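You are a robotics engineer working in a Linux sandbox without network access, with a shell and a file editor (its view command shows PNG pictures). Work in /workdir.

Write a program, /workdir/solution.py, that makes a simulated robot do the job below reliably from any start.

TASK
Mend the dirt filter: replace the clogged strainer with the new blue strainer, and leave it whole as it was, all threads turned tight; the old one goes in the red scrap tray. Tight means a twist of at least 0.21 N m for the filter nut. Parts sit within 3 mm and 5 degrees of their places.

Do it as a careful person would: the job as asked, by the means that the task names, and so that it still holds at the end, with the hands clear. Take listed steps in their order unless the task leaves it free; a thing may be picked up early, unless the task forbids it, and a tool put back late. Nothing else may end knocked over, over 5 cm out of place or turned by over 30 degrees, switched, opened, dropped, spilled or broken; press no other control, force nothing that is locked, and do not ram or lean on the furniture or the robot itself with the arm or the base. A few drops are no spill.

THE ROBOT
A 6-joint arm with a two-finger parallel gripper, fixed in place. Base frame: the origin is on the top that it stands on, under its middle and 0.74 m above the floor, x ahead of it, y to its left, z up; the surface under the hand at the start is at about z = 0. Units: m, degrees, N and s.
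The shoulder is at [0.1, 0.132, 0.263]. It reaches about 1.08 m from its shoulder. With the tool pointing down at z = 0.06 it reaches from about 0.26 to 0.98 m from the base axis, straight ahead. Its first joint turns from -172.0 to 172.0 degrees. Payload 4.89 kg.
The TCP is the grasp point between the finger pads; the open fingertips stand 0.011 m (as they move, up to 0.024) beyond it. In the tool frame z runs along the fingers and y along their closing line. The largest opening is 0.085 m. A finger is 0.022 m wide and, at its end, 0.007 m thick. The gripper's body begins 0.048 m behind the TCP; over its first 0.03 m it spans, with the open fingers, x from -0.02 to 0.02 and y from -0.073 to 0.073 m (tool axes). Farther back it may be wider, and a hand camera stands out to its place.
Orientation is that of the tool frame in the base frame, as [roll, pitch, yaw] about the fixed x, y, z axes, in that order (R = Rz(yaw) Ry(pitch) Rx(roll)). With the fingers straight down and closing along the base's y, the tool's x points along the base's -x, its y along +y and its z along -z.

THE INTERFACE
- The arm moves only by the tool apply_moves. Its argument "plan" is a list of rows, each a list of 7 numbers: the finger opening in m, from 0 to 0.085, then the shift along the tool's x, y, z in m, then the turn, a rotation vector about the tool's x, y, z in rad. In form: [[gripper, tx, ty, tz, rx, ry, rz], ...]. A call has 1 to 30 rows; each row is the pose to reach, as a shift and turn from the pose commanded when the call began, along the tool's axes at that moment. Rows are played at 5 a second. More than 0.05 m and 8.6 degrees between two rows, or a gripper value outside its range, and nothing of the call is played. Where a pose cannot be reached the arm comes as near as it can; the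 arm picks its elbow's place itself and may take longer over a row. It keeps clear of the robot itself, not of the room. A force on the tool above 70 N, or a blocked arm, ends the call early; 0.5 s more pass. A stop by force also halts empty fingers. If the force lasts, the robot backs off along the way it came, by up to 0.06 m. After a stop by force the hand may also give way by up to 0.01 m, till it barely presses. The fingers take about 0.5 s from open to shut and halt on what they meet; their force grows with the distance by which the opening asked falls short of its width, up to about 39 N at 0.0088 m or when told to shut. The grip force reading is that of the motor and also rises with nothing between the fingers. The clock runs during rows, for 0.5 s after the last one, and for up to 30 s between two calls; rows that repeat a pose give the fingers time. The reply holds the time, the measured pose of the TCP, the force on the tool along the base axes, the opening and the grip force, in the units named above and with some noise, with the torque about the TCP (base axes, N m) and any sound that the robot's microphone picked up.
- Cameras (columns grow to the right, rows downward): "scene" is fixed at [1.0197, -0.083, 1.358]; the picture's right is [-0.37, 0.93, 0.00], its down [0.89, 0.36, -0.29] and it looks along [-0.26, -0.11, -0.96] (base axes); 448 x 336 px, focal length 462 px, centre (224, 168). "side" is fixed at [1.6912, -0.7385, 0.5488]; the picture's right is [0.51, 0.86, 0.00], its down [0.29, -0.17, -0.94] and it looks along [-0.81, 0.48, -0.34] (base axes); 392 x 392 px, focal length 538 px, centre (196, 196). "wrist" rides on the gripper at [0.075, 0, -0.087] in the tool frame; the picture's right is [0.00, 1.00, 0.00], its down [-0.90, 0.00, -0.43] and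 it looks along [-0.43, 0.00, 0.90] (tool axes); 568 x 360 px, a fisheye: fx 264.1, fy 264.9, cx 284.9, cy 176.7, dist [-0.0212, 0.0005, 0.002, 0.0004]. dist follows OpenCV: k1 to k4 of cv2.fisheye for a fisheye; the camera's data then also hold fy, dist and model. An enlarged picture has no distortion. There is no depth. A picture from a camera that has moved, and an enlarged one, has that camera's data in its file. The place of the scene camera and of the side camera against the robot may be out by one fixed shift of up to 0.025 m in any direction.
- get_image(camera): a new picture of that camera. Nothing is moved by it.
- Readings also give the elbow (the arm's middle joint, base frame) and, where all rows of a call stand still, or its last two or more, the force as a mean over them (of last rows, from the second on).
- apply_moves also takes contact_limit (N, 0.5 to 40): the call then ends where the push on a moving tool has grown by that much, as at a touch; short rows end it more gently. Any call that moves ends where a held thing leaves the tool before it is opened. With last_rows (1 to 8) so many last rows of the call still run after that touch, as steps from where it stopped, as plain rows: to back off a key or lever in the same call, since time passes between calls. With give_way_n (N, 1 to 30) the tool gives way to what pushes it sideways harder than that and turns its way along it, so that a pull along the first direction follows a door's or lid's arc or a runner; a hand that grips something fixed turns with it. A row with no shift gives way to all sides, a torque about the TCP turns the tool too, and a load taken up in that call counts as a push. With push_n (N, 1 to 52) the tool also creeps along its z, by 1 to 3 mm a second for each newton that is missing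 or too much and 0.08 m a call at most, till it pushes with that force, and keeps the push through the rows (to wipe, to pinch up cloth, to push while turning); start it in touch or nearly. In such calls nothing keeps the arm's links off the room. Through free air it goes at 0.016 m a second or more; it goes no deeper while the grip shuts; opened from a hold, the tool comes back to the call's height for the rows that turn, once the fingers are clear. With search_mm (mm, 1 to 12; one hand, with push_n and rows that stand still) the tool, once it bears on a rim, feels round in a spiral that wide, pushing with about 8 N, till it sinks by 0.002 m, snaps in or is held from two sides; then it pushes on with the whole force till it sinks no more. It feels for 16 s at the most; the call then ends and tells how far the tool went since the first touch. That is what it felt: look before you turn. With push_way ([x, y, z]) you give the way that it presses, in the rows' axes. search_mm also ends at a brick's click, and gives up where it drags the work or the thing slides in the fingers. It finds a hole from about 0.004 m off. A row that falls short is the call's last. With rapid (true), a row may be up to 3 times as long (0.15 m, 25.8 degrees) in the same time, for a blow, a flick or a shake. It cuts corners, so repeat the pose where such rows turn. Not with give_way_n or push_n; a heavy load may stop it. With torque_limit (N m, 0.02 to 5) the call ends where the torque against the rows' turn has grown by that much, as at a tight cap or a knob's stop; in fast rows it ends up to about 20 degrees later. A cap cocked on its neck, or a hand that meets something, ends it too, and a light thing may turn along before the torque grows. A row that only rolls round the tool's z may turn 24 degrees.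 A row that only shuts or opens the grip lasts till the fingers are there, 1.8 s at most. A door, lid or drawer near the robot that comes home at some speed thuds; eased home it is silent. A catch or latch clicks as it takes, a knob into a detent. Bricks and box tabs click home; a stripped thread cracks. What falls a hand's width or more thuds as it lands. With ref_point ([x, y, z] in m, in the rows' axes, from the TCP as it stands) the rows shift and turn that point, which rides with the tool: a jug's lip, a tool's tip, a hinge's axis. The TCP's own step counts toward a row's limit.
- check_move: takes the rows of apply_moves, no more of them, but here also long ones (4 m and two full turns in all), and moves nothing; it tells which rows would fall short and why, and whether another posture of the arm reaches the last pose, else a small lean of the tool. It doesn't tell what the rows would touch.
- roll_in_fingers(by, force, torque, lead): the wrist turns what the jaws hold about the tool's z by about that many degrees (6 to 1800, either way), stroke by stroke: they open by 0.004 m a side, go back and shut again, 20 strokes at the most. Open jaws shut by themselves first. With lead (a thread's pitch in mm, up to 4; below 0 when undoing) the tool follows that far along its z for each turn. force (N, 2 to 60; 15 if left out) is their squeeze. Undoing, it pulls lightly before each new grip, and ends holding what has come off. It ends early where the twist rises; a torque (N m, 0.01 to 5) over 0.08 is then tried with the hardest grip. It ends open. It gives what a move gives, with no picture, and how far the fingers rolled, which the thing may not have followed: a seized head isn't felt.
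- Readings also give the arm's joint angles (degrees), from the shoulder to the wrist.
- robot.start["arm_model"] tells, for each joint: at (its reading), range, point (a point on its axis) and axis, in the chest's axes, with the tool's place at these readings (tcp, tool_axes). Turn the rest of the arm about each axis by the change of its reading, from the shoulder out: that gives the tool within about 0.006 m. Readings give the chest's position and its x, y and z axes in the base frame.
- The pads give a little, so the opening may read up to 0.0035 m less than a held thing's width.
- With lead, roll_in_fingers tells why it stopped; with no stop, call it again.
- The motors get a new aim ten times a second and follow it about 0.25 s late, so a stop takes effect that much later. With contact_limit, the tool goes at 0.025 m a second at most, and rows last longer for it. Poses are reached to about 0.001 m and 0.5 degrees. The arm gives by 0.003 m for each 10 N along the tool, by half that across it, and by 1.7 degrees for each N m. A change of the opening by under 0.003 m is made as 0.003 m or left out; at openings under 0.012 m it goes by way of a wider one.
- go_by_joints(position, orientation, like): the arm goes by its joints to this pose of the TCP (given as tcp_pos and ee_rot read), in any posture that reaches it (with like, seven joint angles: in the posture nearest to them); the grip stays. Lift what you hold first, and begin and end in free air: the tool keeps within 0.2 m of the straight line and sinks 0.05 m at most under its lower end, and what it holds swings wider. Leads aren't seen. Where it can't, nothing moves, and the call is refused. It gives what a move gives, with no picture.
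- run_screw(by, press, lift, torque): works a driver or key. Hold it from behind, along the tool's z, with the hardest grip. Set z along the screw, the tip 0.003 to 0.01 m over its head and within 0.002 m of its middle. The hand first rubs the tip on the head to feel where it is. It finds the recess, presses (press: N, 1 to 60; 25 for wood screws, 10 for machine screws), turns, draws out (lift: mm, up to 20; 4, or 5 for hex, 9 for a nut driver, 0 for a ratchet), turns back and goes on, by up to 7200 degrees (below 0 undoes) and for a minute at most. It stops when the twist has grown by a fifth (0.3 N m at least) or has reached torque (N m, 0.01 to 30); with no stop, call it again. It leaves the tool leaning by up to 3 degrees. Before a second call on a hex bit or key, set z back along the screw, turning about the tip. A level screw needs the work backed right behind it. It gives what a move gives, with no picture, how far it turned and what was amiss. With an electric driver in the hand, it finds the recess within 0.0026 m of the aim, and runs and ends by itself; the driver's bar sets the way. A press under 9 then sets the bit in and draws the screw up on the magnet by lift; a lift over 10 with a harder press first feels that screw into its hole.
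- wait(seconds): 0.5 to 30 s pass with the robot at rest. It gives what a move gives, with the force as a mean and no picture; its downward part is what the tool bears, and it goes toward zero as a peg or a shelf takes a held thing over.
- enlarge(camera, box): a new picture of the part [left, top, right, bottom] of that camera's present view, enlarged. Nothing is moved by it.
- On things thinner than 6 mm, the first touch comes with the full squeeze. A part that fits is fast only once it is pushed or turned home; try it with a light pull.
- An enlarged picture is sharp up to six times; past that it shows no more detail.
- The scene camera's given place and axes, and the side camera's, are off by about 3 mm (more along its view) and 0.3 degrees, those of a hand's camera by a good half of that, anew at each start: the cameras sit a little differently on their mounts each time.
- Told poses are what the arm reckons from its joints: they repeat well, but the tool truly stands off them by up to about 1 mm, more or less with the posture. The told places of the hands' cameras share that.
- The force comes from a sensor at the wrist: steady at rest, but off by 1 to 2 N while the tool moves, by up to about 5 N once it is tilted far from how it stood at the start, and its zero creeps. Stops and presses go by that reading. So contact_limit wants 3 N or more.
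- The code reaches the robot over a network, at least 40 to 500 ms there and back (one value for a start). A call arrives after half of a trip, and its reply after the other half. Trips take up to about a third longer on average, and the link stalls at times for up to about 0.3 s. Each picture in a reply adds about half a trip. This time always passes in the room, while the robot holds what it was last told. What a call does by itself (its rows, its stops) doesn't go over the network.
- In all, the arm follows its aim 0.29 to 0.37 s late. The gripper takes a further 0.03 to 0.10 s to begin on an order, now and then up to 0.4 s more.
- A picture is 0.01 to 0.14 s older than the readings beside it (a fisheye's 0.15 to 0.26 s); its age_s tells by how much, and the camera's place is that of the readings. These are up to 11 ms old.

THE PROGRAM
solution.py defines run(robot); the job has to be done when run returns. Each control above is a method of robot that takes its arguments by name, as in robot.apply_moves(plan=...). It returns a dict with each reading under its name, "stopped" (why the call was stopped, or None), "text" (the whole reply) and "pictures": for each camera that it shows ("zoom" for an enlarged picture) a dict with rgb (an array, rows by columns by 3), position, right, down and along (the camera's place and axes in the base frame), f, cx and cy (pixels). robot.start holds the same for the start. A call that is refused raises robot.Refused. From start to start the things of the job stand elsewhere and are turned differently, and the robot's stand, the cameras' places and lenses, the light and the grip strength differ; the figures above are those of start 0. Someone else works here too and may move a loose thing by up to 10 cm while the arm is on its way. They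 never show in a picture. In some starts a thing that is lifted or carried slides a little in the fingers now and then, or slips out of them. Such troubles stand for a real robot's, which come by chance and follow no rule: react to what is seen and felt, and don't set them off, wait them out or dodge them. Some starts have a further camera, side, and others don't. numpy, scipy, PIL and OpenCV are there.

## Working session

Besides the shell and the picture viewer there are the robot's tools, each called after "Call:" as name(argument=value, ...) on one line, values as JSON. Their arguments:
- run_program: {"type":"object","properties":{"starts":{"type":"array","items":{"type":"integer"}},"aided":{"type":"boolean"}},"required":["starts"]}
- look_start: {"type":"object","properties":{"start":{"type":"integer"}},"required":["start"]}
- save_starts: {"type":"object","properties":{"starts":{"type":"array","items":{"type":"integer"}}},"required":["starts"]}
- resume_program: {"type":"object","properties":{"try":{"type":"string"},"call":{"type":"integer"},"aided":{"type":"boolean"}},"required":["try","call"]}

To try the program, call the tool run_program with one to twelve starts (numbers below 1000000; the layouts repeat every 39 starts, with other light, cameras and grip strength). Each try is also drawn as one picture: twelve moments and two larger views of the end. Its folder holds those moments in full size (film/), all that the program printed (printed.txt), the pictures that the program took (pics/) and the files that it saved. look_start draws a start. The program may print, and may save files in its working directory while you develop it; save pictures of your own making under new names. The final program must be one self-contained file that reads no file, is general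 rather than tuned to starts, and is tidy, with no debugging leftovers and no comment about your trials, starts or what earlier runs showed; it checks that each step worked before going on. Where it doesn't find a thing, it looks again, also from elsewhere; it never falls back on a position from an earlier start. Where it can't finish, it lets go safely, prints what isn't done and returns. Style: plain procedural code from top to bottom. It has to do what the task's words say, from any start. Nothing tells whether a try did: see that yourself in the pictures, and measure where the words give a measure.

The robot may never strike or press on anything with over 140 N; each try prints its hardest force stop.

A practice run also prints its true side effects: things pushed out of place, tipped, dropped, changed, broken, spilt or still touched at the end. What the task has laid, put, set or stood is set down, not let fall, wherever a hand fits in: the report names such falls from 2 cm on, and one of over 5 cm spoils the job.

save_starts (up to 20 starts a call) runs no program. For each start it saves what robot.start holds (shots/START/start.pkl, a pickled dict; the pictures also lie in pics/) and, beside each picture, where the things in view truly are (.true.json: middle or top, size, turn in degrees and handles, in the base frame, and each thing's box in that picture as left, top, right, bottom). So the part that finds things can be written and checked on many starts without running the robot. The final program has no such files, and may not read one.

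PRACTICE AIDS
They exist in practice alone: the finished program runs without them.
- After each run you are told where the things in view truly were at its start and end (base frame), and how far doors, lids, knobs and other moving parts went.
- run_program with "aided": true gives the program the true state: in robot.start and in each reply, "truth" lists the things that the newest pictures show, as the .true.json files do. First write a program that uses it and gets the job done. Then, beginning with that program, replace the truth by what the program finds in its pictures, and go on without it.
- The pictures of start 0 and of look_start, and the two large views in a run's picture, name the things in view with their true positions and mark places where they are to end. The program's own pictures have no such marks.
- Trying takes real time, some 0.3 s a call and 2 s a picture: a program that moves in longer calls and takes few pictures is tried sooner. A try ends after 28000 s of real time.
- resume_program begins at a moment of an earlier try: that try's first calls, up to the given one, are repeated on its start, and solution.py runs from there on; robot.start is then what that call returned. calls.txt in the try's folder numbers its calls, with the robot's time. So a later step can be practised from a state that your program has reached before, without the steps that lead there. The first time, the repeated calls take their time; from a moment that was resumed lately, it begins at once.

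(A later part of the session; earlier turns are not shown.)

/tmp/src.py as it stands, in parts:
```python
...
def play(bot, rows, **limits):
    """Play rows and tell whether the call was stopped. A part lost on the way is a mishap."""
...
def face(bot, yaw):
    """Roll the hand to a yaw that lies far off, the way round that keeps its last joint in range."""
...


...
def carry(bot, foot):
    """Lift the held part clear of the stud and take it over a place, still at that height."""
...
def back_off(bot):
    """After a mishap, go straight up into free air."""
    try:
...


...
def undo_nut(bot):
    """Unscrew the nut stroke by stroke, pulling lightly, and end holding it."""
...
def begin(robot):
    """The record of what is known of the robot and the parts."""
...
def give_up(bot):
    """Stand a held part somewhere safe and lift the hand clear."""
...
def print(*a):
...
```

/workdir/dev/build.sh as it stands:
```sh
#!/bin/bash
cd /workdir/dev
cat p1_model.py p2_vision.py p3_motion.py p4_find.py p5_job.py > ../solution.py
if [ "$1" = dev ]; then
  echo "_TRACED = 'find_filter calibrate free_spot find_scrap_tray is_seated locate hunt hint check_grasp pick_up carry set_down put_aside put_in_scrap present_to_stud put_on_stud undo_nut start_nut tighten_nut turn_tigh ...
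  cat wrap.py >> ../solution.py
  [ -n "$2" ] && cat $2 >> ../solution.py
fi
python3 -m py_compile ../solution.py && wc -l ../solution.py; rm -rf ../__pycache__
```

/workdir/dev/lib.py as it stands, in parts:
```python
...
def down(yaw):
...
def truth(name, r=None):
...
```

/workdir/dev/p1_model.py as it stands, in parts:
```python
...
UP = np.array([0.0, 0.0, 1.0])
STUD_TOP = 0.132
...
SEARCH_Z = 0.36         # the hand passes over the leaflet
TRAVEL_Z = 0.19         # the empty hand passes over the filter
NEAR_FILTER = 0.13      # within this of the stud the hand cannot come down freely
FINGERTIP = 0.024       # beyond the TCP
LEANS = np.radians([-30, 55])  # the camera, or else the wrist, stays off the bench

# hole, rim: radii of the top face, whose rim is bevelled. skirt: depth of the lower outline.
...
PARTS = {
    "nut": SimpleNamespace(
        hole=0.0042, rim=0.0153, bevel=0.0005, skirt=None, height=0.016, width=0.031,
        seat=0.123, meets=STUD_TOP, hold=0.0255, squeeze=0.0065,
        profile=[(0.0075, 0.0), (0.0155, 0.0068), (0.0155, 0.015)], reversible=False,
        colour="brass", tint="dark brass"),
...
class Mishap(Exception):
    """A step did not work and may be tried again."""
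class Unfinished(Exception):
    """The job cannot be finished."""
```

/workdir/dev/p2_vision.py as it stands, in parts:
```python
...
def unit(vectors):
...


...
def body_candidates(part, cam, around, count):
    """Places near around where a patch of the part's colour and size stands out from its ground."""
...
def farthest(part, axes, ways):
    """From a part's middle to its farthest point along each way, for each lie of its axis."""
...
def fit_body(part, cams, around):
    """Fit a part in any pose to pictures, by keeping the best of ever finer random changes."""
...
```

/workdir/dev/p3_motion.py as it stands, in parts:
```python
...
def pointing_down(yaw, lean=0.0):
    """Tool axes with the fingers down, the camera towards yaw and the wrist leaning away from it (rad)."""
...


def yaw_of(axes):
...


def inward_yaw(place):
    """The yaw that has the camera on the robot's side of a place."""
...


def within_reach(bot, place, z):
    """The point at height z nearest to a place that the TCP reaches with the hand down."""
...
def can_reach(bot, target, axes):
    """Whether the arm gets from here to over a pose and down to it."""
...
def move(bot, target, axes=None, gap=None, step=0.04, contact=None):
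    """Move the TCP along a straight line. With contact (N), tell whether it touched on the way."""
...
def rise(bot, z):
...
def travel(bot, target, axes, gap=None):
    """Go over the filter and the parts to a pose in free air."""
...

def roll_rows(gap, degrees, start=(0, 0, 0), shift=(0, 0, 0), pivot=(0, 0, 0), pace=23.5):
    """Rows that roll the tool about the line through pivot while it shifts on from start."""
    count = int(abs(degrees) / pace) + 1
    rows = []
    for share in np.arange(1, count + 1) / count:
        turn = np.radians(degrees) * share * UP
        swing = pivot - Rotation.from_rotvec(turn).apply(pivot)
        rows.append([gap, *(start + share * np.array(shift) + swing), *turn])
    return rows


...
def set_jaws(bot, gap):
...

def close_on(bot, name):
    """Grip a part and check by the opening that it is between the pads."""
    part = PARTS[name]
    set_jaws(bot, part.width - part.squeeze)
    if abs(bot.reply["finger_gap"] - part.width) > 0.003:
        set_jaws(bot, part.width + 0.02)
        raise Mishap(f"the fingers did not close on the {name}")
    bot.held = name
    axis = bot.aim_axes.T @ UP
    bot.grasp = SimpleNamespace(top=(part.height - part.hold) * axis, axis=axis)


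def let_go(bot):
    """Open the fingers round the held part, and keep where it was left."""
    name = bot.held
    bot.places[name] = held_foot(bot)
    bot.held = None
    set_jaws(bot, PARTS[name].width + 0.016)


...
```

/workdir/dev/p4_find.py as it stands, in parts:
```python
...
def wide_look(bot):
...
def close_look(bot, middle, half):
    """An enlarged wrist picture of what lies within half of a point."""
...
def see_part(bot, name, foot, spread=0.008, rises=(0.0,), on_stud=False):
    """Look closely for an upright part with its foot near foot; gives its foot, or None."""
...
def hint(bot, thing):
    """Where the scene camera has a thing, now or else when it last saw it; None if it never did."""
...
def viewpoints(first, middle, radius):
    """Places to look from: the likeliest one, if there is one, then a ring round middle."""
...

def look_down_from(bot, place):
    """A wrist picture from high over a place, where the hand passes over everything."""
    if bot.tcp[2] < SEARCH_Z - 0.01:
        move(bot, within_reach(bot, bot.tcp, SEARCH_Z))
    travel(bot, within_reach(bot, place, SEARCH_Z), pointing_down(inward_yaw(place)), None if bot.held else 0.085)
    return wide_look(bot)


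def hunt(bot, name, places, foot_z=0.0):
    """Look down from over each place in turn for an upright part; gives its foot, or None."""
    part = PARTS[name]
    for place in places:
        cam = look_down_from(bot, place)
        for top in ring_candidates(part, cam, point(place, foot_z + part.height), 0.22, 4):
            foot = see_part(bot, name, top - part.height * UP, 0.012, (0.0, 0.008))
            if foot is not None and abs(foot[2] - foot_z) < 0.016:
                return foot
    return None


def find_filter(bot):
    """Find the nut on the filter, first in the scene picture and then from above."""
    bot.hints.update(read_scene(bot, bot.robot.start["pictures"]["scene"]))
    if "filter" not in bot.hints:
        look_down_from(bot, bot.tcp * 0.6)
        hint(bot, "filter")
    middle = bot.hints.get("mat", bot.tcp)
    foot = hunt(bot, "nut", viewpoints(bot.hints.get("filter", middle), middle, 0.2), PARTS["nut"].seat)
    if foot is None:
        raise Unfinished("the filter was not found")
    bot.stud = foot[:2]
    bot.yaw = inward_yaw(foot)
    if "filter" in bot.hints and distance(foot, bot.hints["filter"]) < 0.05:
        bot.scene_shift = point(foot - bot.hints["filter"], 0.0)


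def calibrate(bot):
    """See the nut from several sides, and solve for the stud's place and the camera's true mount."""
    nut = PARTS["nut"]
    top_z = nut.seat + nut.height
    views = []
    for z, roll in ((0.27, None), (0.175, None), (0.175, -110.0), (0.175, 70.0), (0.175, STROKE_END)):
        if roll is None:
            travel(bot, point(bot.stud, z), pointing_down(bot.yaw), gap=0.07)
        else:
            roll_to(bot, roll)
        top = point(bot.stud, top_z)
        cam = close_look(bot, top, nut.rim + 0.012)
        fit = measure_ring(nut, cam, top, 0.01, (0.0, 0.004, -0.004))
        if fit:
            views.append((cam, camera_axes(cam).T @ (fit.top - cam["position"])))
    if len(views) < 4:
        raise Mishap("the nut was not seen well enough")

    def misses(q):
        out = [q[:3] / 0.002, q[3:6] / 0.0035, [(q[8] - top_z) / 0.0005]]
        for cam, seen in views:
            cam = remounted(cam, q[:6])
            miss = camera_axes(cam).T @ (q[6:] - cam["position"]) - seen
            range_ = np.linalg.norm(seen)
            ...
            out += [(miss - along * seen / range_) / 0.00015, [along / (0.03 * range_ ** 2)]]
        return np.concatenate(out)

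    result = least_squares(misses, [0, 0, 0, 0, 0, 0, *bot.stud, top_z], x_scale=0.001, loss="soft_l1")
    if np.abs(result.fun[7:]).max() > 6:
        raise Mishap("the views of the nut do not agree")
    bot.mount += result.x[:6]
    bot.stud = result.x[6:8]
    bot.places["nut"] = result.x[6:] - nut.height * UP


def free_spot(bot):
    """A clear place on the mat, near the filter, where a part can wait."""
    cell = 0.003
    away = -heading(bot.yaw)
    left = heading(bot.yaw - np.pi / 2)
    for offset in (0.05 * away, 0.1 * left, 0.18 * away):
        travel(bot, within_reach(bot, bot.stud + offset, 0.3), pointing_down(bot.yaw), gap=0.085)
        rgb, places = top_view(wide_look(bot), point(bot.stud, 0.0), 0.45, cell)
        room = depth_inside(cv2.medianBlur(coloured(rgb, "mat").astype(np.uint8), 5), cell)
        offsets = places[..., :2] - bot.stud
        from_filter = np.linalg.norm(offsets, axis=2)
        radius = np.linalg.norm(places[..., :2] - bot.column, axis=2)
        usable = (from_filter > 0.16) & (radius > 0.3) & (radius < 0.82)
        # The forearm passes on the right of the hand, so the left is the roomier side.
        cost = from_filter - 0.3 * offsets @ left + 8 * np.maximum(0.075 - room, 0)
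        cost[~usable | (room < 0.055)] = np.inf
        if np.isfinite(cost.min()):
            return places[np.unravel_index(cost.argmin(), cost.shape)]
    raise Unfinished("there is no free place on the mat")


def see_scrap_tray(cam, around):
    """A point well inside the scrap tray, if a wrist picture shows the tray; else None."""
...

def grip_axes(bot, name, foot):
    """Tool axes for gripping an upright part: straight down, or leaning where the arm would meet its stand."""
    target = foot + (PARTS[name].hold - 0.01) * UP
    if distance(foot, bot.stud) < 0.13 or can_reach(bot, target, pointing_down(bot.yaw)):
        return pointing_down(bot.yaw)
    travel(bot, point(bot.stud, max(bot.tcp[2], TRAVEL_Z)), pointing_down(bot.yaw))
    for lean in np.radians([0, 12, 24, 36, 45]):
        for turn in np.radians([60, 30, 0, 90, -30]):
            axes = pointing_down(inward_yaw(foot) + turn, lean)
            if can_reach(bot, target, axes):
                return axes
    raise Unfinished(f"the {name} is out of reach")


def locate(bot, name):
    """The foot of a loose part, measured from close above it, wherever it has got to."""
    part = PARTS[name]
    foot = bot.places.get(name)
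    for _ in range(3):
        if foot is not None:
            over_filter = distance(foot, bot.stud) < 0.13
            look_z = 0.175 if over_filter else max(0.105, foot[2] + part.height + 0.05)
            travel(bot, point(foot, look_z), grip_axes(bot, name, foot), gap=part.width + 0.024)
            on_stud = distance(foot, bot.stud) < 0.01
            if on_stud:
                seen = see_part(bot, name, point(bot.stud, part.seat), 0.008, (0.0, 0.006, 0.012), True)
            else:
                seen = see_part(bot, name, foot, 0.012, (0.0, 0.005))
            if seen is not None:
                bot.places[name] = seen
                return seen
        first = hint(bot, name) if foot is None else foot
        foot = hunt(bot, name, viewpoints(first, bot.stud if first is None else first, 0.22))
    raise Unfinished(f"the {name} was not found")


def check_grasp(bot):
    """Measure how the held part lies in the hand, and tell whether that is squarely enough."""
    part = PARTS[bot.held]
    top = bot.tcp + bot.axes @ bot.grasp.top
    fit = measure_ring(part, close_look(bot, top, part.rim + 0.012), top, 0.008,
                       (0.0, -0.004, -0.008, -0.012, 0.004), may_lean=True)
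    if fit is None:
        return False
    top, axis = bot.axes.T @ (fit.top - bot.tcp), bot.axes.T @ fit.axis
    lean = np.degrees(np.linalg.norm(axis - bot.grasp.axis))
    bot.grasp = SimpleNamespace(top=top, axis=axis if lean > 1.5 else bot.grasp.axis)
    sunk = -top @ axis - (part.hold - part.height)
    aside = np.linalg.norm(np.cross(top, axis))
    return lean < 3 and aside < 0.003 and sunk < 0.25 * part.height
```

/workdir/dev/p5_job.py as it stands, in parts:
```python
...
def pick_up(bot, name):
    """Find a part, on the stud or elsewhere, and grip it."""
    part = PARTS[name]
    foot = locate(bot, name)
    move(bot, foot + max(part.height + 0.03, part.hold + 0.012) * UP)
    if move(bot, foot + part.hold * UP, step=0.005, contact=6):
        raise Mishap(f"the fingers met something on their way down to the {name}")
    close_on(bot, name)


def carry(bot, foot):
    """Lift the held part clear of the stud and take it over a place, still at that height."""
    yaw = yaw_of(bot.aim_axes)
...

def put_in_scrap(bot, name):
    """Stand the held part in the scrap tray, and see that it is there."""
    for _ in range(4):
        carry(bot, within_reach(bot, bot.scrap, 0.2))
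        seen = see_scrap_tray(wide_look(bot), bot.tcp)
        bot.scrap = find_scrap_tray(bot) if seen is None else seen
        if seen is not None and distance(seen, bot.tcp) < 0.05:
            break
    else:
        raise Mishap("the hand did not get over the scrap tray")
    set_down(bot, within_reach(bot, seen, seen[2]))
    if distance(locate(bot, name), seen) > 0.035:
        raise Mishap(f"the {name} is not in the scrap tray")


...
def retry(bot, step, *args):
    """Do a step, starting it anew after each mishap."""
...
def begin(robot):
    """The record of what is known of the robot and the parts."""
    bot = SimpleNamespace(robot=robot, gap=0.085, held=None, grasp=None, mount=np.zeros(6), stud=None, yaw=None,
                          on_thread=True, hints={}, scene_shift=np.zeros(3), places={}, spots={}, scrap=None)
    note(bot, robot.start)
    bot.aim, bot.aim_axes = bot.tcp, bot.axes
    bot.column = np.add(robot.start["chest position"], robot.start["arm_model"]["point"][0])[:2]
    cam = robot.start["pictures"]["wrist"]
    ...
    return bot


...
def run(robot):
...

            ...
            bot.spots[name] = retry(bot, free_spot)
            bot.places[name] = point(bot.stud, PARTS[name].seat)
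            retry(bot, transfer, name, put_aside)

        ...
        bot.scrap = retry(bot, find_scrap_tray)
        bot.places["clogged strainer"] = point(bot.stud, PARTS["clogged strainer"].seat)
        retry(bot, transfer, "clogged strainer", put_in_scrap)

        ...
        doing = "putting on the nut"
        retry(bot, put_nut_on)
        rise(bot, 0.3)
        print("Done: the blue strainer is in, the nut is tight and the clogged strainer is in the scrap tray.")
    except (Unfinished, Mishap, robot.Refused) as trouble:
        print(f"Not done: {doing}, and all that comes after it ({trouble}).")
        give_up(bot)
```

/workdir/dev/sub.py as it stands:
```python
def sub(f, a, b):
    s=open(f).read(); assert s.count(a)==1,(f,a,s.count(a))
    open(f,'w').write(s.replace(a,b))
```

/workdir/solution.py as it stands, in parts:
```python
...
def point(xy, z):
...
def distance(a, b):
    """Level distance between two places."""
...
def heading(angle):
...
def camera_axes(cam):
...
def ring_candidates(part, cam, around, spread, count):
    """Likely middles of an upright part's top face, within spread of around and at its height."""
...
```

View /tmp/m.png

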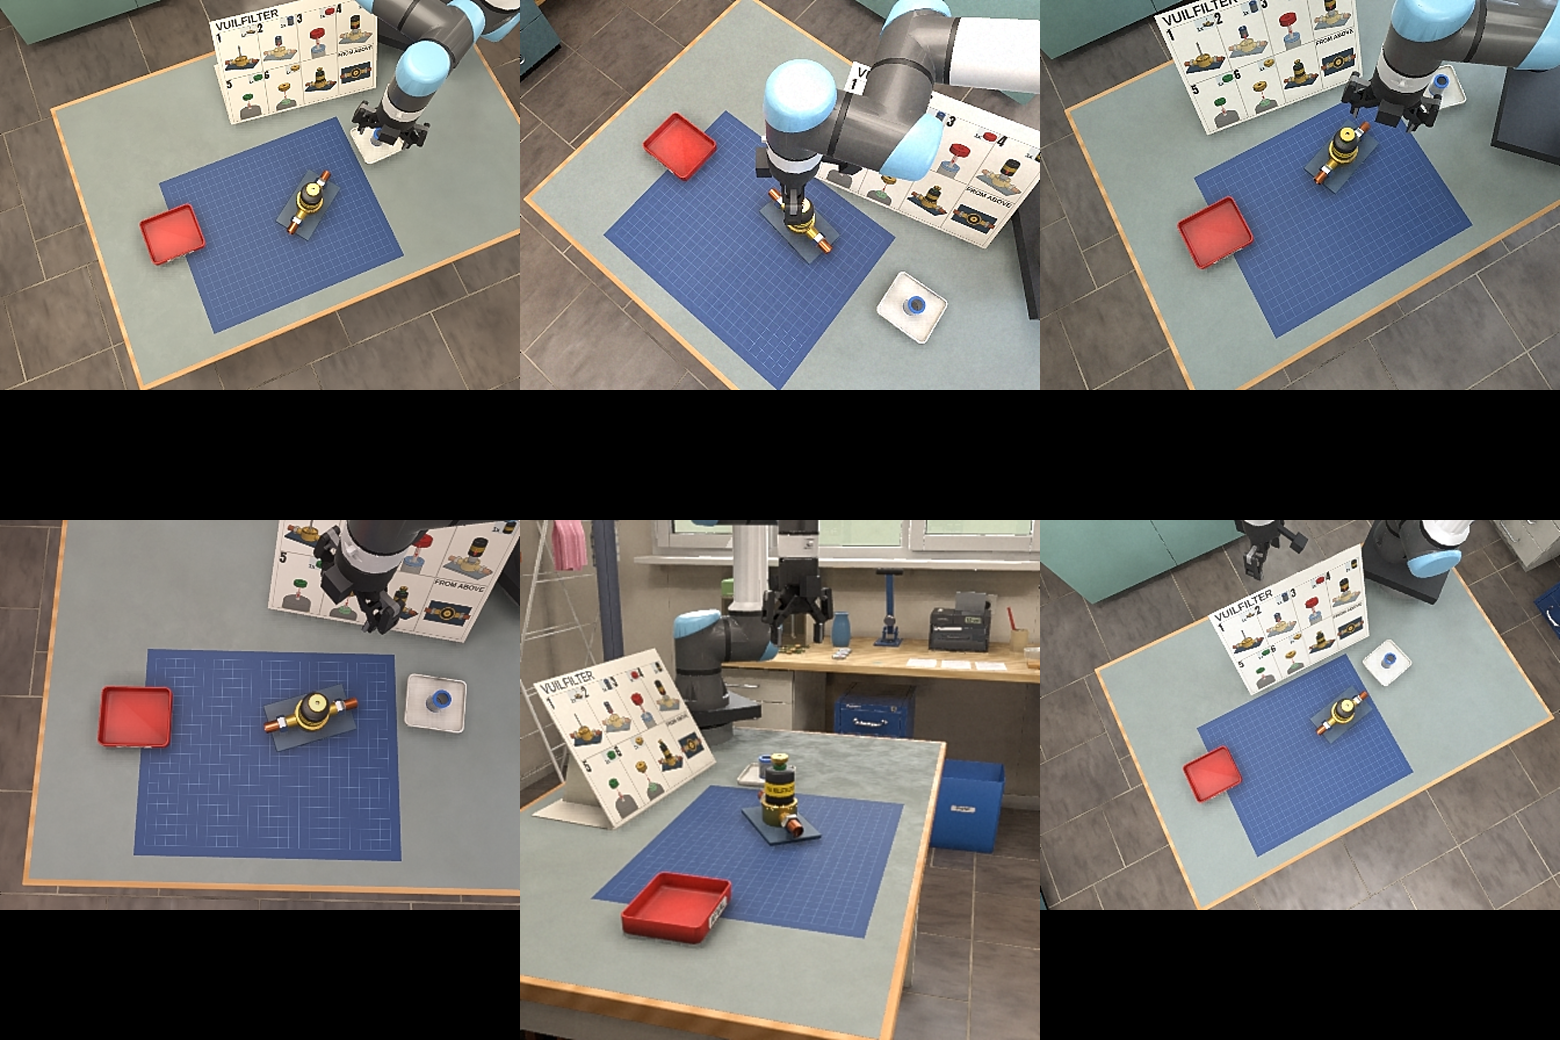

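```bash
cd /workdir/dev && python3 - <<'EOF'
from sub import sub
# ---- p1
sub('p1_model.py','''FINGERTIP = 0.024       # beyond the TCP
LEANS = np.radians([-30, 55])  # the camera, or else the wrist, stays off the bench
''','''LEANS = np.radians([-30, -15, 0, 15, 30, 45, 55])  # at these the camera and the wrist stay off the bench
''')
# ---- p3
sub('p3_motion.py','''def roll_rows(''','''def fly(bot, place):
    """Go high over a place, where the hand passes over everything; empty fingers open."""
    if bot.tcp[2] < SEARCH_Z - 0.01:
        move(bot, within_reach(bot, bot.tcp, SEARCH_Z))
    travel(bot, within_reach(bot, place, SEARCH_Z), pointing_down(inward_yaw(place)), None if bot.held else 0.085)


def roll_rows(''')
sub('p3_motion.py','''def close_on(bot, name):
    """Grip a part and check by the opening that it is between the pads."""
    part = PARTS[name]
    set_jaws(bot, part.width - part.squeeze)
    if abs(bot.reply["finger_gap"] - part.width) > 0.003:
        set_jaws(bot, part.width + 0.02)
''','''def close_on(bot, name, width=None):
    """Grip a part and check by the opening that it is between the pads."""
    part = PARTS[name]
    width, opening = width or part.width, bot.gap
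    set_jaws(bot, width - part.squeeze)
    if abs(bot.reply["finger_gap"] - width) > 0.003:
        set_jaws(bot, max(opening, width + 0.012))
''')
sub('p3_motion.py','''    set_jaws(bot, PARTS[name].width + 0.016)
''','''    set_jaws(bot, min(bot.gap + 0.022, 0.085))
''')
# ---- p4
sub('p4_find.py','''def look_down_from(bot, place):
    """A wrist picture from high over a place, where the hand passes over everything."""
    if bot.tcp[2] < SEARCH_Z - 0.01:
        move(bot, within_reach(bot, bot.tcp, SEARCH_Z))
    travel(bot, within_reach(bot, place, SEARCH_Z), pointing_down(inward_yaw(place)), None if bot.held else 0.085)
    return wide_look(bot)


def hunt(bot, name, places, foot_z=0.0):
    """Look down from over each place in turn for an upright part; gives its foot, or None."""
    part = PARTS[name]
    for place in places:
        cam = look_down_from(bot, place)
        for top in ring_candidates(part, cam, point(place, foot_z + part.height), 0.22, 4):
            foot = see_part(bot, name, top - part.height * UP, 0.012, (0.0, 0.008))
            if foot is not None and abs(foot[2] - foot_z) < 0.016:
                return foot
    return None
''','''def look_down_from(bot, place):
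    fly(bot, place)
    return wide_look(bot)


def spot_upright(bot, name, cam, around):
    """Look closer at what may be an upright part in a wide picture; gives its foot, or None."""
    part = PARTS[name]
    for top in ring_candidates(part, cam, around + part.height * UP, 0.22, 4):
        foot = see_part(bot, name, top - part.height * UP, 0.012, (0.0, 0.008))
        if foot is not None and abs(foot[2] - around[2]) < 0.016:
            return foot
    return None
''')
sub('p4_find.py','''        look_down_from(bot, bot.tcp * 0.6)
        hint(bot, "filter")
    middle = bot.hints.get("mat", bot.tcp)
    foot = hunt(bot, "nut", viewpoints(bot.hints.get("filter", middle), middle, 0.2), PARTS["nut"].seat)
    if foot is None:
        raise Unfinished("the filter was not found")
''','''        fly(bot, bot.tcp * 0.6)
        hint(bot, "filter")
    middle = bot.hints.get("mat", bot.tcp)
    for place in viewpoints(bot.hints.get("filter", middle), middle, 0.2):
        foot = spot_upright(bot, "nut", look_down_from(bot, place), point(place, PARTS["nut"].seat))
        if foot is not None:
            break
    else:
        raise Unfinished("the filter was not found")
''')
sub('p4_find.py','''            views.append((cam, camera_axes(cam).T @ (fit.top - cam["position"])))
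''','''            views.append((cam, glare * camera_axes(cam).T @ (fit.top - cam["position"])))
''')
sub('p4_find.py','''    top_z = nut.seat + nut.height
    views = []
''','''    top_z = nut.seat + nut.height
    glare = 1.006  # the bright nut looks that much larger against the dark bowl
    views = []
''')
sub('p4_find.py','''    bot.places["nut"] = result.x[6:] - nut.height * UP
''','''    for name in ("nut", "seal collar", "bowl", "ring magnet", "clogged strainer"):
        bot.places[name] = point(bot.stud, PARTS[name].seat)
''')
sub('p4_find.py','''def free_spot(bot):
    """A clear place on the mat, near the filter, where a part can wait."""
''','''def free_spot(bot, wanted=0.075):
    """A place on the mat near the filter, with the wanted room round it or as much as there is."""
''')
sub('p4_find.py','np.maximum(0.075 - room, 0)','np.maximum(wanted - room, 0)')
s=open('p4_find.py').read()
a=s.index('def grip_axes('); b=s.index('def check_grasp(')
s=s[:a]+'''def grip_axes(bot, name, foot):
    """Tool axes for gripping an upright part: straight down, or leaning where the arm would meet its stand."""
    target = foot + (PARTS[name].hold - 0.01) * UP
    if can_reach(bot, target, pointing_down(bot.yaw)):
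        return pointing_down(bot.yaw)
    travel(bot, point(bot.stud, max(bot.tcp[2], TRAVEL_Z)), pointing_down(bot.yaw))
    for lean in np.radians([0, 12, 24, 36, 45]):
        for turn in np.radians([60, 30, 0, 90, -30]):
            axes = pointing_down(inward_yaw(foot) + turn, lean)
            if can_reach(bot, target, axes):
                return axes
    raise Unfinished(f"the {name} is out of reach")


def is_crowded(bot, name, place):
    """Whether the filter or another part is too near a place for the usual grip."""
    return distance(place, bot.stud) < NEAR_FILTER or any(
        distance(place, other_place) < 0.06 for other, other_place in bot.places.items() if other != name)


def see_in_place(bot, name):
    """The foot of a part, if it stands upright and free at its last known place; else None."""
    part = PARTS[name]
    foot = bot.places[name]
    if distance(foot, bot.stud) < 0.01:
        travel(bot, point(bot.stud, 0.175), pointing_down(bot.yaw), gap=part.width + 0.024)
        rises = np.arange(0, part.meets - part.seat + 0.004, 0.006)
        return see_part(bot, name, point(bot.stud, part.seat), 0.008, rises, on_stud=True)
    if is_crowded(bot, name, foot):
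        return None
    look_z = max(0.105, foot[2] + part.height + 0.05)
    travel(bot, point(foot, look_z), grip_axes(bot, name, foot), gap=part.width + 0.024)
    foot = see_part(bot, name, foot, 0.012, (0.0, 0.005))
    return foot if foot is not None and foot[2] > -0.004 else None  # a nut on its head seems sunk


def see_body(bot, name, around):
    """Look from three sides at what may be a part in any pose; gives its middle and axis, or None."""
    part = PARTS[name]
    cams = []
    for side in (0.0, 0.15, -0.15):
        fly(bot, around[:2] + side * heading(inward_yaw(around) + np.pi / 2))
        cams.append(close_look(bot, around, 0.06))
        body = fit_body(part, cams, around)
        if body.quality < (0.45 if side else 0.6):
            return None
    lowest = body.middle[2] + farthest(part, body.axis, -UP)[2]
    return body if -0.012 < lowest < (STUD_TOP if distance(body.middle, bot.stud) < 0.06 else 0.02) else None


def standing(part, foot):
    return SimpleNamespace(middle=foot + part.height / 2 * UP, axis=UP)


def search(bot, name):
    """Look from above, at its last place and then all round it, for a part that stands or has fallen."""
    part = PARTS[name]
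    last = bot.places.get(name)
    first = hint(bot, name) if last is None else last
    examined, doubtful = [], []
    for place in viewpoints(first, bot.stud if first is None else first, 0.22):
        cam = look_down_from(bot, place)
        foot = spot_upright(bot, name, cam, point(place, 0.0))
        if foot is not None:
            return standing(part, foot)
        if last is None:
            continue
        likely = [standing(part, foot).middle for foot in (last, point(bot.stud, part.seat))]
        for around in likely + body_candidates(part, cam, place, 8):
            if all(np.linalg.norm(around - other) > 0.02 for other in examined):
                examined.append(around)
                body = see_body(bot, name, around)
                if body and body.quality > 0.62:
                    return body
                doubtful += [body] if body else []
    if not doubtful:
        raise Unfinished(f"the {name} was not found")
    return max(doubtful, key=lambda body: body.quality)


'''+s[b:]
open('p4_find.py','w').write(s)
sub('p4_find.py','(0.0, -0.004, -0.008, -0.012, 0.004), may_lean=True)','(0.0, -0.004, -0.008, -0.012, 0.004), may_lean=bot.axes[2, 2] < -0.87)')

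open('p4b_fallen.py','w').write('''
# ---------------------------------------------------------------- fallen parts

def awkwardness(bot, name, target, axes, gap):
    """A cost for a pose of the hand at a part: it grows where the hand would meet something or leans badly."""
    fingers, links = ((-0.011, gap / 2, -0.02), (0.011, gap / 2 + 0.008, 0.022)), \\
        ((-0.02, gap / 2, -0.08), (0.02, 0.065, -0.025))
    body, camera = ((-0.04, 0, -0.16), (0.04, 0.04, -0.05)), ((0.05, 0, -0.11), (0.1, 0.03, -0.07))
    grid = np.mgrid[0:1:5j, 0:1:5j, 0:1:5j].reshape(3, -1).T
    half = np.vstack([low + grid * np.subtract(high, low) for low, high in (fingers, links, body, camera)])
    points = target + np.vstack([half, half * [1, -1, 1]]) @ axes.T
    posts = [(bot.stud, 0.034, PARTS["bowl"].seat), (bot.stud, 0.004, STUD_TOP)] + [
        (place, PARTS[other].width / 2, place[2] + PARTS[other].height)
        for other, place in bot.places.items() if other != name]
    depth = max(np.minimum(radius - np.linalg.norm(points[:, :2] - place[:2], axis=1), top - points[:, 2]).max()
                for place, radius, top in posts)
    # The forearm comes from the robot on the hand's right, so the wrist leans best outward and to the left.
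    wrist = -axes[:2, 2]
    lean, amiss = np.linalg.norm(wrist), 1 - unit(wrist) @ heading(inward_yaw(target) - 0.75 * np.pi)
    turn = 1 - np.cos(yaw_of(axes) - inward_yaw(target))
    return 300 * max(depth + 0.006, 0) + 0.1 * lean * (1 + amiss) + 10 * max(lean - 0.55, 0) * max(amiss - 0.3, 0) \\
        + 0.1 * turn


def unsteadiness(part, axis, lean):
    """A cost for setting a part down at a lean of the hand, with its axis given in the tool's frame.

    Upright is best, then on its side, then on its head; in between it would topple.
    """
    tilt = np.degrees(np.arccos(np.clip((pointing_down(0.0, lean) @ axis)[2], -1, 1)))
    tilt = min(tilt, 180 - tilt) if part.reversible else tilt
    return np.interp(tilt, [0, 20, 35, 70, 80, 100, 110, 160, 170], [0, 0.2, 4, 4, 1, 1, 4, 4, 2])


def cheapest(bot, options):
    """The cheapest of the options for a pose that the arm can reach."""
    for option in sorted(options, key=lambda option: option.cost)[:25]:
        if can_reach(bot, option.target, option.axes):
            return option
    raise Unfinished("a fallen part is out of reach")


def is_flat(body):
    return abs(body.axis[2]) > 0.75


def grip_body(bot, name, body):
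    """Grip a part in any pose, across its round side or else by its ends, so that it can be turned upright."""
    part = PARTS[name]
    options = []
    for turn in np.radians(np.arange(0, 360, 30 if is_flat(body) else 90)):
        for lean in LEANS:
            axes = pointing_down(np.arctan2(body.axis[1], body.axis[0]) + turn, lean)
            axis = axes.T @ body.axis
            width = part.height if abs(axis[1]) > 0.7 else part.width
            gap = min(1.3 * width + 0.013, 0.085)
            target = body.middle - 0.013 * axes[:, 2]
            cost = (awkwardness(bot, name, target, axes, gap) + min(unsteadiness(part, axis, end) for end in LEANS)
                    + sum(3 for failed in bot.failed_grips if np.abs(failed - axes).max() < 0.4))
            options.append(SimpleNamespace(cost=cost, target=target, axes=axes, width=width, gap=gap))
    fly(bot, body.middle)
    grip = cheapest(bot, options)
    bot.failed_grips.append(grip.axes)
    travel(bot, point(grip.target, TRAVEL_Z + 0.02), grip.axes, grip.gap)
    if move(bot, grip.target, step=0.005, contact=5):
        if bot.tcp[2] > grip.target[2] + 0.013:
            raise Mishap(f"the hand met something on its way down to the {name}")
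        move(bot, bot.aim + 0.002 * UP)  # the fingertips come off the bench
    close_on(bot, name, grip.width)
    bot.failed_grips.clear()
    top = body.middle + part.height / 2 * body.axis
    bot.grasp = SimpleNamespace(top=bot.axes.T @ (top - bot.tcp), axis=bot.axes.T @ body.axis)


def turn_over_spot(bot, name, spot):
    """Take the held part to just over a spot, turned as near to upright as it can be set down."""
    part = PARTS[name]
    middle = bot.grasp.top - part.height / 2 * bot.grasp.axis
    if move(bot, bot.aim + 0.04 * UP, step=0.005, contact=15):
        raise Mishap(f"the {name} is caught")
    if distance(bot.tcp, bot.stud) > 0.25:
        fly(bot, spot)
    travel(bot, point(bot.tcp, max(bot.tcp[2], TRAVEL_Z + 0.02)), bot.aim_axes)
    travel(bot, point(spot, TRAVEL_Z + 0.02), pointing_down(inward_yaw(spot)))
    options = []
    for turn in np.radians(np.arange(-120, 121, 30)):
        for lean in LEANS:
            axes = pointing_down(inward_yaw(spot) + turn, lean)
            target = spot - axes @ middle + max(-farthest(part, axes @ bot.grasp.axis, -UP)[2], 0.016) * UP
            cost = awkwardness(bot, name, target, axes, bot.gap + 0.022) + unsteadiness(part, bot.grasp.axis, lean)
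            options.append(SimpleNamespace(cost=cost, target=target, axes=axes))
    pose = cheapest(bot, options)
    travel(bot, point(pose.target, TRAVEL_Z), pose.axes)
    move(bot, pose.target + 0.025 * UP, step=0.015)


def set_right(bot, name, body):
    """Take a part that lies, or stands where the hand has no room, to a roomy spot and turn it towards upright."""
    if bot.roomy_spot is None or distance(body.middle, bot.roomy_spot) > 0.04:
        bot.roomy_spot = free_spot(bot, 0.13)
    grip_body(bot, name, body)
    try:
        turn_over_spot(bot, name, bot.roomy_spot)
    finally:
        if bot.held:
            middle = bot.grasp.top - PARTS[name].height / 2 * bot.grasp.axis
            move(bot, point(bot.aim, 0.0), step=0.004, contact=5)
            let_go(bot)
            bot.places[name] = point(bot.tcp + bot.axes @ middle, 0.0)
    rise(bot, TRAVEL_Z)


def locate(bot, name):
    """The foot of a part, measured from close above it. One that has moved is sought, and stood up if need be."""
    part = PARTS[name]
    for _ in range(8):
        last = bot.places.get(name)
        foot = None if last is None else see_in_place(bot, name)
        if foot is not None:
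            bot.places[name] = foot
            return foot
        body = search(bot, name)
        bot.places[name] = point(body.middle, 0.0)
        crowded = is_crowded(bot, name, body.middle)
        if is_flat(body):
            if not crowded and (last is None or distance(body.middle, last) > 0.008):
                continue
            body.axis = UP if crowded or part.reversible else -UP  # from close above it was not upright
        set_right(bot, name, body)
    raise Unfinished(f"the {name} could not be stood up")

''')
# ---- p5
sub('p5_job.py','''contact=6):
        raise Mishap(f"the fingers met something on their way down to the {name}")
    close_on''','''contact=6):
        if distance(foot, bot.stud) > 0.01:
            bot.failed_grips.append(bot.aim_axes)
            rise(bot, TRAVEL_Z)
            set_right(bot, name, standing(part, foot))
        raise Mishap(f"the fingers met something on their way down to the {name}")
    close_on''')
sub('p5_job.py','''def put_in_scrap(bot, name):''','''def is_scrapped(bot, name):
    """Whether a part stands well inside the scrap tray, as seen from above it."""
    foot = locate(bot, name)
    rise(bot, TRAVEL_Z + 0.02)
    tray = see_scrap_tray(wide_look(bot), foot)
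    return tray is not None and distance(foot, tray) < 0.04


def put_in_scrap(bot, name):''')
sub('p5_job.py','''    if distance(locate(bot, name), seen) > 0.035:
''','''    if not is_scrapped(bot, name):
''')
sub('p5_job.py','''            bot.places[name] = point(bot.stud, PARTS[name].seat)
''','')
sub('p5_job.py','''        bot.places["clogged strainer"] = point(bot.stud, PARTS["clogged strainer"].seat)
''','')
sub('p5_job.py','''        retry(bot, put_nut_on)
        rise(bot, 0.3)
''','''        retry(bot, put_nut_on)

        doing = "checking the scrap tray"
        if not retry(bot, is_scrapped, "clogged strainer"):
            retry(bot, transfer, "clogged strainer", put_in_scrap)
        fly(bot, bot.stud)
''')
sub('p5_job.py','''places={}, spots={}, scrap=None)''','''places={}, spots={}, scrap=None,
                          roomy_spot=None, failed_grips=[])''')
s=open('build.sh').read()
s=s.replace('p4_find.py p5_job.py','p4_find.py p4b_fallen.py p5_job.py').replace('locate hunt hint','locate search see_body see_in_place spot_upright is_scrapped set_right grip_body turn_over_spot cheapest hint').replace(' stand_up find_lying choose_yaw','')
open('build.sh','w').write(s)
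EOF
cd /workdir && dev/build.sh && python3 -m pyflakes solution.py 2>&1 | head; awk 'length>120' solution.py
```

```text
1228 ../solution.py
python3.13: No module named pyflakes
```

```bash
cd /workdir/dev && python3 - <<'EOF'
from sub import sub
sub('p4b_fallen.py','''    travel(bot, point(bot.tcp, max(bot.tcp[2], TRAVEL_Z + 0.02)), bot.aim_axes)
''','''    rise(bot, TRAVEL_Z + 0.02)
''')
EOF
cat > x4.py <<'EOF'
_NAMES = {'nut': 'filter nut', 'bowl': 'filter bowl'}
def _run(robot):
    bot = begin(robot)
    rng = np.random.default_rng(int(abs(bot.tcp[0] * 1e4) + abs(bot.tcp[1] * 1e7)))
    retry(bot, find_filter)
    bot.spots['nut'] = retry(bot, free_spot)
    retry(bot, calibrate)
    def state(name):
        return robot.truth.get(_NAMES.get(name, name))
    def drop(name, start, way, reach):
        carry(bot, point(start, 0))
        gap = bot.gap; bot.held = None
        n = int(reach / 0.025) + 1
        rows = [[gap, *bot.aim_axes.T @ point(way * reach * k / n, 0), 0, 0, 0] for k in range(1, n + 1)]
        rows += [[gap + 0.016, *bot.aim_axes.T @ point(way * (reach + 0.003 * k), 0), 0, 0, 0] for k in (1, 2, 3)]
        play(bot, rows)
    def topple(name, spot):
        carry(bot, spot)
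        axes = pointing_down(inward_yaw(spot) + rng.uniform(0, 1.5), np.radians(60))
        travel(bot, point(spot, 0.2), axes)
        move(bot, point(spot, 0.085))
        bot.held = None
        set_jaws(bot, bot.gap + 0.022)
    for name in ('nut', 'seal collar', 'bowl', 'ring magnet', 'clogged strainer', 'blue strainer'):
        t0 = bot.reply['time']
        try:
            if name == 'nut':
                undo_nut(bot); move(bot, bot.aim + 0.012 * UP); face(bot, bot.yaw)
            else:
                bot.spots[name] = retry(bot, free_spot)
                retry(bot, pick_up, name)
            way = heading(bot.yaw + rng.uniform(-3.0, 0.2))
            mode = rng.random() < 0.4
            if mode:
                topple(name, bot.spots[name])
            else:
                drop(name, bot.stud, way, rng.choice([0.008, 0.015, 0.03, 0.06, 0.08, 0.1]))
            bot.places[name] = point(bot.tcp, 0.0)
            back_off(bot)
            t0 = bot.reply['time']
            wide_look(bot)
            print('==', name, 'toppled' if mode else 'dropped', state(name))
            retry(bot, transfer, name, put_aside)
            print('   recovered', state(name), round(bot.reply['time'] - t0), 's')
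        except (Mishap, Unfinished) as e:
            print('   FAILED', name, e, state(name), round(bot.reply['time'] - t0), 's'); give_up(bot)
EOF
cd .. && dev/build.sh dev x4.py
```

```text
1351 ../solution.py
```

Call:
run_program(starts=[41,45,47,48], aided=true)

```text
start 41: the program ran to its end; ended at 3265 s after 2420 calls; force stops 0; side effects: none; picture: runs/015_start41/film.png
truly, at the start (base frame, m): filter head middle [0.571, -0.015, 0.066], turned 111.0 degrees; blue strainer middle [0.35, 0.082, 0.027], turned 126.0 degrees; filter bowl middle [0.571, -0.015, 0.08], turned 111.0 degrees; seal collar middle [0.571, -0.015, 0.118], turned 111.0 degrees; filter nut middle [0.571, -0.015, 0.131], turned 111.0 degrees; scrap top [0.815, -0.318, 0.004], turned 134.0 degrees; spares tray middle [0.35, 0.082, 0.007], turned 126.0 degrees
truly, at the end (base frame, m): filter head middle [0.571, -0.014, 0.066], turned 112.0 degrees; blue strainer middle [0.734, -0.018, 0.023], turned 87.0 degrees; filter bowl middle [0.572, -0.014, 0.08], turned 110.0 degrees; seal collar middle [0.709, 0.066, 0.005], turned -13.0 degrees; filter nut middle [0.633, 0.136, 0.008], turned -113.0 degrees; scrap top [0.785, -0.312, 0.004], turned 146.0 degrees; red scrap tray middle [0.785, -0.312, 0.015], turned 146.0 degrees; spares tray middle [0.35, 0.082, 0.007], turned 126.0 degrees; dirt filter leaflet middle [0.356, -0.233, 0.133], turned 142.0 degrees
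== nut dropped ('filter nut', [0.774, 0.055, 0.008], 180)
   recovered ('filter nut', [0.633, 0.136, 0.008], 0) 220 s
== seal collar dropped ('seal collar', [0.464, 0.169, 0.005], 0)
   recovered ('seal collar', [0.709, 0.066, 0.005], 0) 29 s
   FAILED bowl the bowl slipped out of the fingers ('filter bowl', [0.571, -0.015, 0.08], 0) 14 s
the fingers did not close on the ring magnet; trying again
the fingers did not close on the ring magnet; trying again
the fingers did not close on the ring magnet; trying again
the fingers did not close on the ring magnet; trying again
the fingers did not close on the ring magnet; trying again
the fingers did not close on the ring magnet; trying again
the fingers did not close on the ring magnet; trying again
the fingers did not close on the ring magnet; trying again
   FAILED ring magnet a step kept failing ('ring magnet', [0.571, -0.015, 0.098], 0) 490 s
the hand met something on its way down to the clogged strainer; trying again
the hand met something on its way down to the clogged strainer; trying again
the fingers did not close on the clogged strainer; trying again
the fingers did not close on the clogged strainer; trying again
the fingers did not close on the clogged strainer; trying again
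the fingers did not close on the clogged strainer; trying again
the fingers did not close on the clogged strainer; trying again
the hand met something on its way down to the clogged strainer; trying again
   FAILED clogged strainer a step kept failing None 2329 s
== blue strainer toppled ('blue strainer', [0.35, 0.082, 0.027], 0)
   recovered ('blue strainer', [0.734, -0.018, 0.023], 180) 35 s

start 45: the program ran to its end; ended at 2214 s after 1341 calls; force stops 0; side effects: none; picture: runs/015_start45/film.png
truly, at the start (base frame, m): filter head middle [0.606, 0.001, 0.066], turned 138.0 degrees; blue strainer middle [0.377, 0.043, 0.027], turned 134.0 degrees; filter bowl middle [0.606, 0.001, 0.08], turned 138.0 degrees; seal collar middle [0.606, 0.001, 0.118], turned 138.0 degrees; filter nut middle [0.606, 0.001, 0.131], turned 138.0 degrees; scrap top [0.884, -0.307, 0.004], turned 139.0 degrees; dirt filter leaflet middle [0.343, -0.24, 0.133], turned 145.0 degrees
truly, at the end (base frame, m): 
== nut dropped ('filter nut', [0.606, 0.001, 0.131], 0)
the hand met something on its way down to the nut; trying again
the hand met something on its way down to the nut; trying again
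the hand met something on its way down to the nut; trying again
the hand met something on its way down to the nut; trying again
the hand met something on its way down to the nut; trying again
the hand met something on its way down to the nut; trying again
the hand met something on its way down to the nut; trying again
the hand met something on its way down to the nut; trying again
   FAILED nut a step kept failing ('filter nut', [0.606, 0.001, 0.131], 0) 379 s
== seal collar toppled ('seal collar', [0.606, 0.001, 0.118], 0)
   recovered ('seal collar', [0.606, 0.001, 0.118], 0) 77 s
== bowl toppled ('filter bowl', [0.606, 0.001, 0.08], 0)
the fingers did not close on the bowl; trying again
   recovered ('filter bowl', [0.606, 0.001, 0.08], 0) 1095 s
== ring magnet dropped None
   recovered None 35 s
   FAILED clogged strainer the clogged strainer slipped out of the fingers None 22 s
the hand met something on its way down to the blue strainer; trying again
== blue strainer dropped ('blue strainer', [0.377, 0.043, 0.027], 0)
   recovered ('blue strainer', [0.377, 0.043, 0.027], 0) 340 s

start 47: the program ran to its end; ended at 1194 s after 866 calls; force stops 0; side effects: none; picture: runs/015_start47/film.png
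truly, at the start (base frame, m): filter head middle [0.573, -0.022, 0.066], turned 152.0 degrees; blue strainer middle [0.37, 0.05, 0.027], turned 117.0 degrees; filter bowl middle [0.573, -0.022, 0.08], turned 152.0 degrees; seal collar middle [0.573, -0.022, 0.118], turned 152.0 degrees; filter nut middle [0.573, -0.022, 0.131], turned 152.0 degrees; scrap top [0.869, -0.301, 0.004], turned 140.0 degrees; spares tray middle [0.37, 0.05, 0.007], turned 117.0 degrees
truly, at the end (base frame, m): 
== nut toppled ('filter nut', [0.635, 0.101, 0.008], 0)
   recovered ('filter nut', [0.645, 0.124, 0.008], 0) 32 s
== seal collar toppled ('seal collar', [0.694, 0.027, 0.012], 90)
   recovered ('seal collar', [0.711, 0.059, 0.005], 180) 90 s
== bowl dropped ('filter bowl', [0.492, 0.399, 0.028], 90)
   recovered ('filter bowl', [0.741, -0.026, 0.034], 0) 405 s
   FAILED ring magnet the ring magnet slipped out of the fingers ('ring magnet', [0.572, -0.022, 0.098], 0) 14 s
== clogged strainer toppled ('clogged strainer', [0.694, -0.149, 0.018], 90)
the clogged strainer slipped out of the fingers; trying again
   recovered ('clogged strainer', [0.693, -0.148, 0.023], 0) 158 s
== blue strainer toppled ('blue strainer', [0.724, -0.12, 0.018], 90)
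the blue strainer slipped out of the fingers; trying again
   recovered ('blue strainer', [0.801, -0.127, 0.165], 180) 299 s

start 48: the program ran to its end; ended at 4847 s after 3033 calls; force stops 0; side effects: df new on the floor; picture: runs/015_start48/film.png
truly, at the start (base frame, m): filter head middle [0.494, -0.087, 0.066], turned 170.0 degrees; blue strainer middle [0.278, 0.095, 0.027], turned 164.0 degrees; filter bowl middle [0.494, -0.087, 0.08], turned 170.0 degrees; seal collar middle [0.494, -0.087, 0.118], turned 170.0 degrees; filter nut middle [0.494, -0.087, 0.131], turned 170.0 degrees; scrap top [0.754, -0.307, 0.004], turned 136.0 degrees; dirt filter leaflet middle [0.298, -0.303, 0.133], turned 137.0 degrees
truly, at the end (base frame, m): filter head middle [0.494, -0.087, 0.066], turned 170.0 degrees; blue strainer middle [1.386, 0.619, -0.722], turned -135.0 degrees; ring magnet middle [0.637, -0.177, 0.006], turned -141.0 degrees; filter bowl middle [0.646, -0.039, 0.034], turned 165.0 degrees; seal collar middle [0.595, 0.039, 0.005], turned 117.0 degrees; filter nut middle [0.518, 0.085, 0.008], turned -120.0 degrees; clogged strainer middle [0.598, 0.123, 0.023], turned 112.0 degrees; scrap top [0.75, -0.315, 0.004], turned 140.0 degrees; red scrap tray middle [0.75, -0.315, 0.015], turned 140.0 degrees; dirt filter leaflet middle [0.298, -0.303, 0.133], turned 137.0 degrees; spares tray middle [0.278, 0.095, 0.007], turned 164.0 degrees
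   FAILED nut the nut slipped out of the fingers ('filter nut', [0.494, -0.087, 0.131], 0) 74 s
== seal collar toppled ('seal collar', [0.528, -0.014, 0.005], 0)
   recovered ('seal collar', [0.595, 0.039, 0.005], 0) 78 s
== bowl toppled ('filter bowl', [0.661, -0.05, 0.028], 90)
   recovered ('filter bowl', [0.646, -0.039, 0.034], 0) 480 s
== ring magnet toppled ('ring magnet', [0.607, -0.208, 0.006], 0)
the ring magnet slipped out of the fingers; trying again
the fingers did not close on the ring magnet; trying again
   recovered ('ring magnet', [0.637, -0.177, 0.006], 0) 69 s
== clogged strainer toppled ('clogged strainer', [0.596, 0.122, 0.018], 90)
   recovered ('clogged strainer', [0.598, 0.123, 0.023], 0) 305 s
== blue strainer dropped ('blue strainer', [0.61, -0.065, 0.018], 90)
the blue strainer slipped out of the fingers; trying again
the blue strainer slipped out of the fingers; trying again
the blue strainer slipped out of the fingers; trying again
the fingers did not close on the blue strainer; trying again
the fingers did not close on the blue strainer; trying again
the fingers did not close on the blue strainer; trying again
the fingers did not close on the blue strainer; trying again
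the hand met something on its way down to the blue strainer; trying again
   FAILED blue strainer a step kept failing ('blue strainer', [1.386, 0.619, -0.722], 90) 3678 s
```

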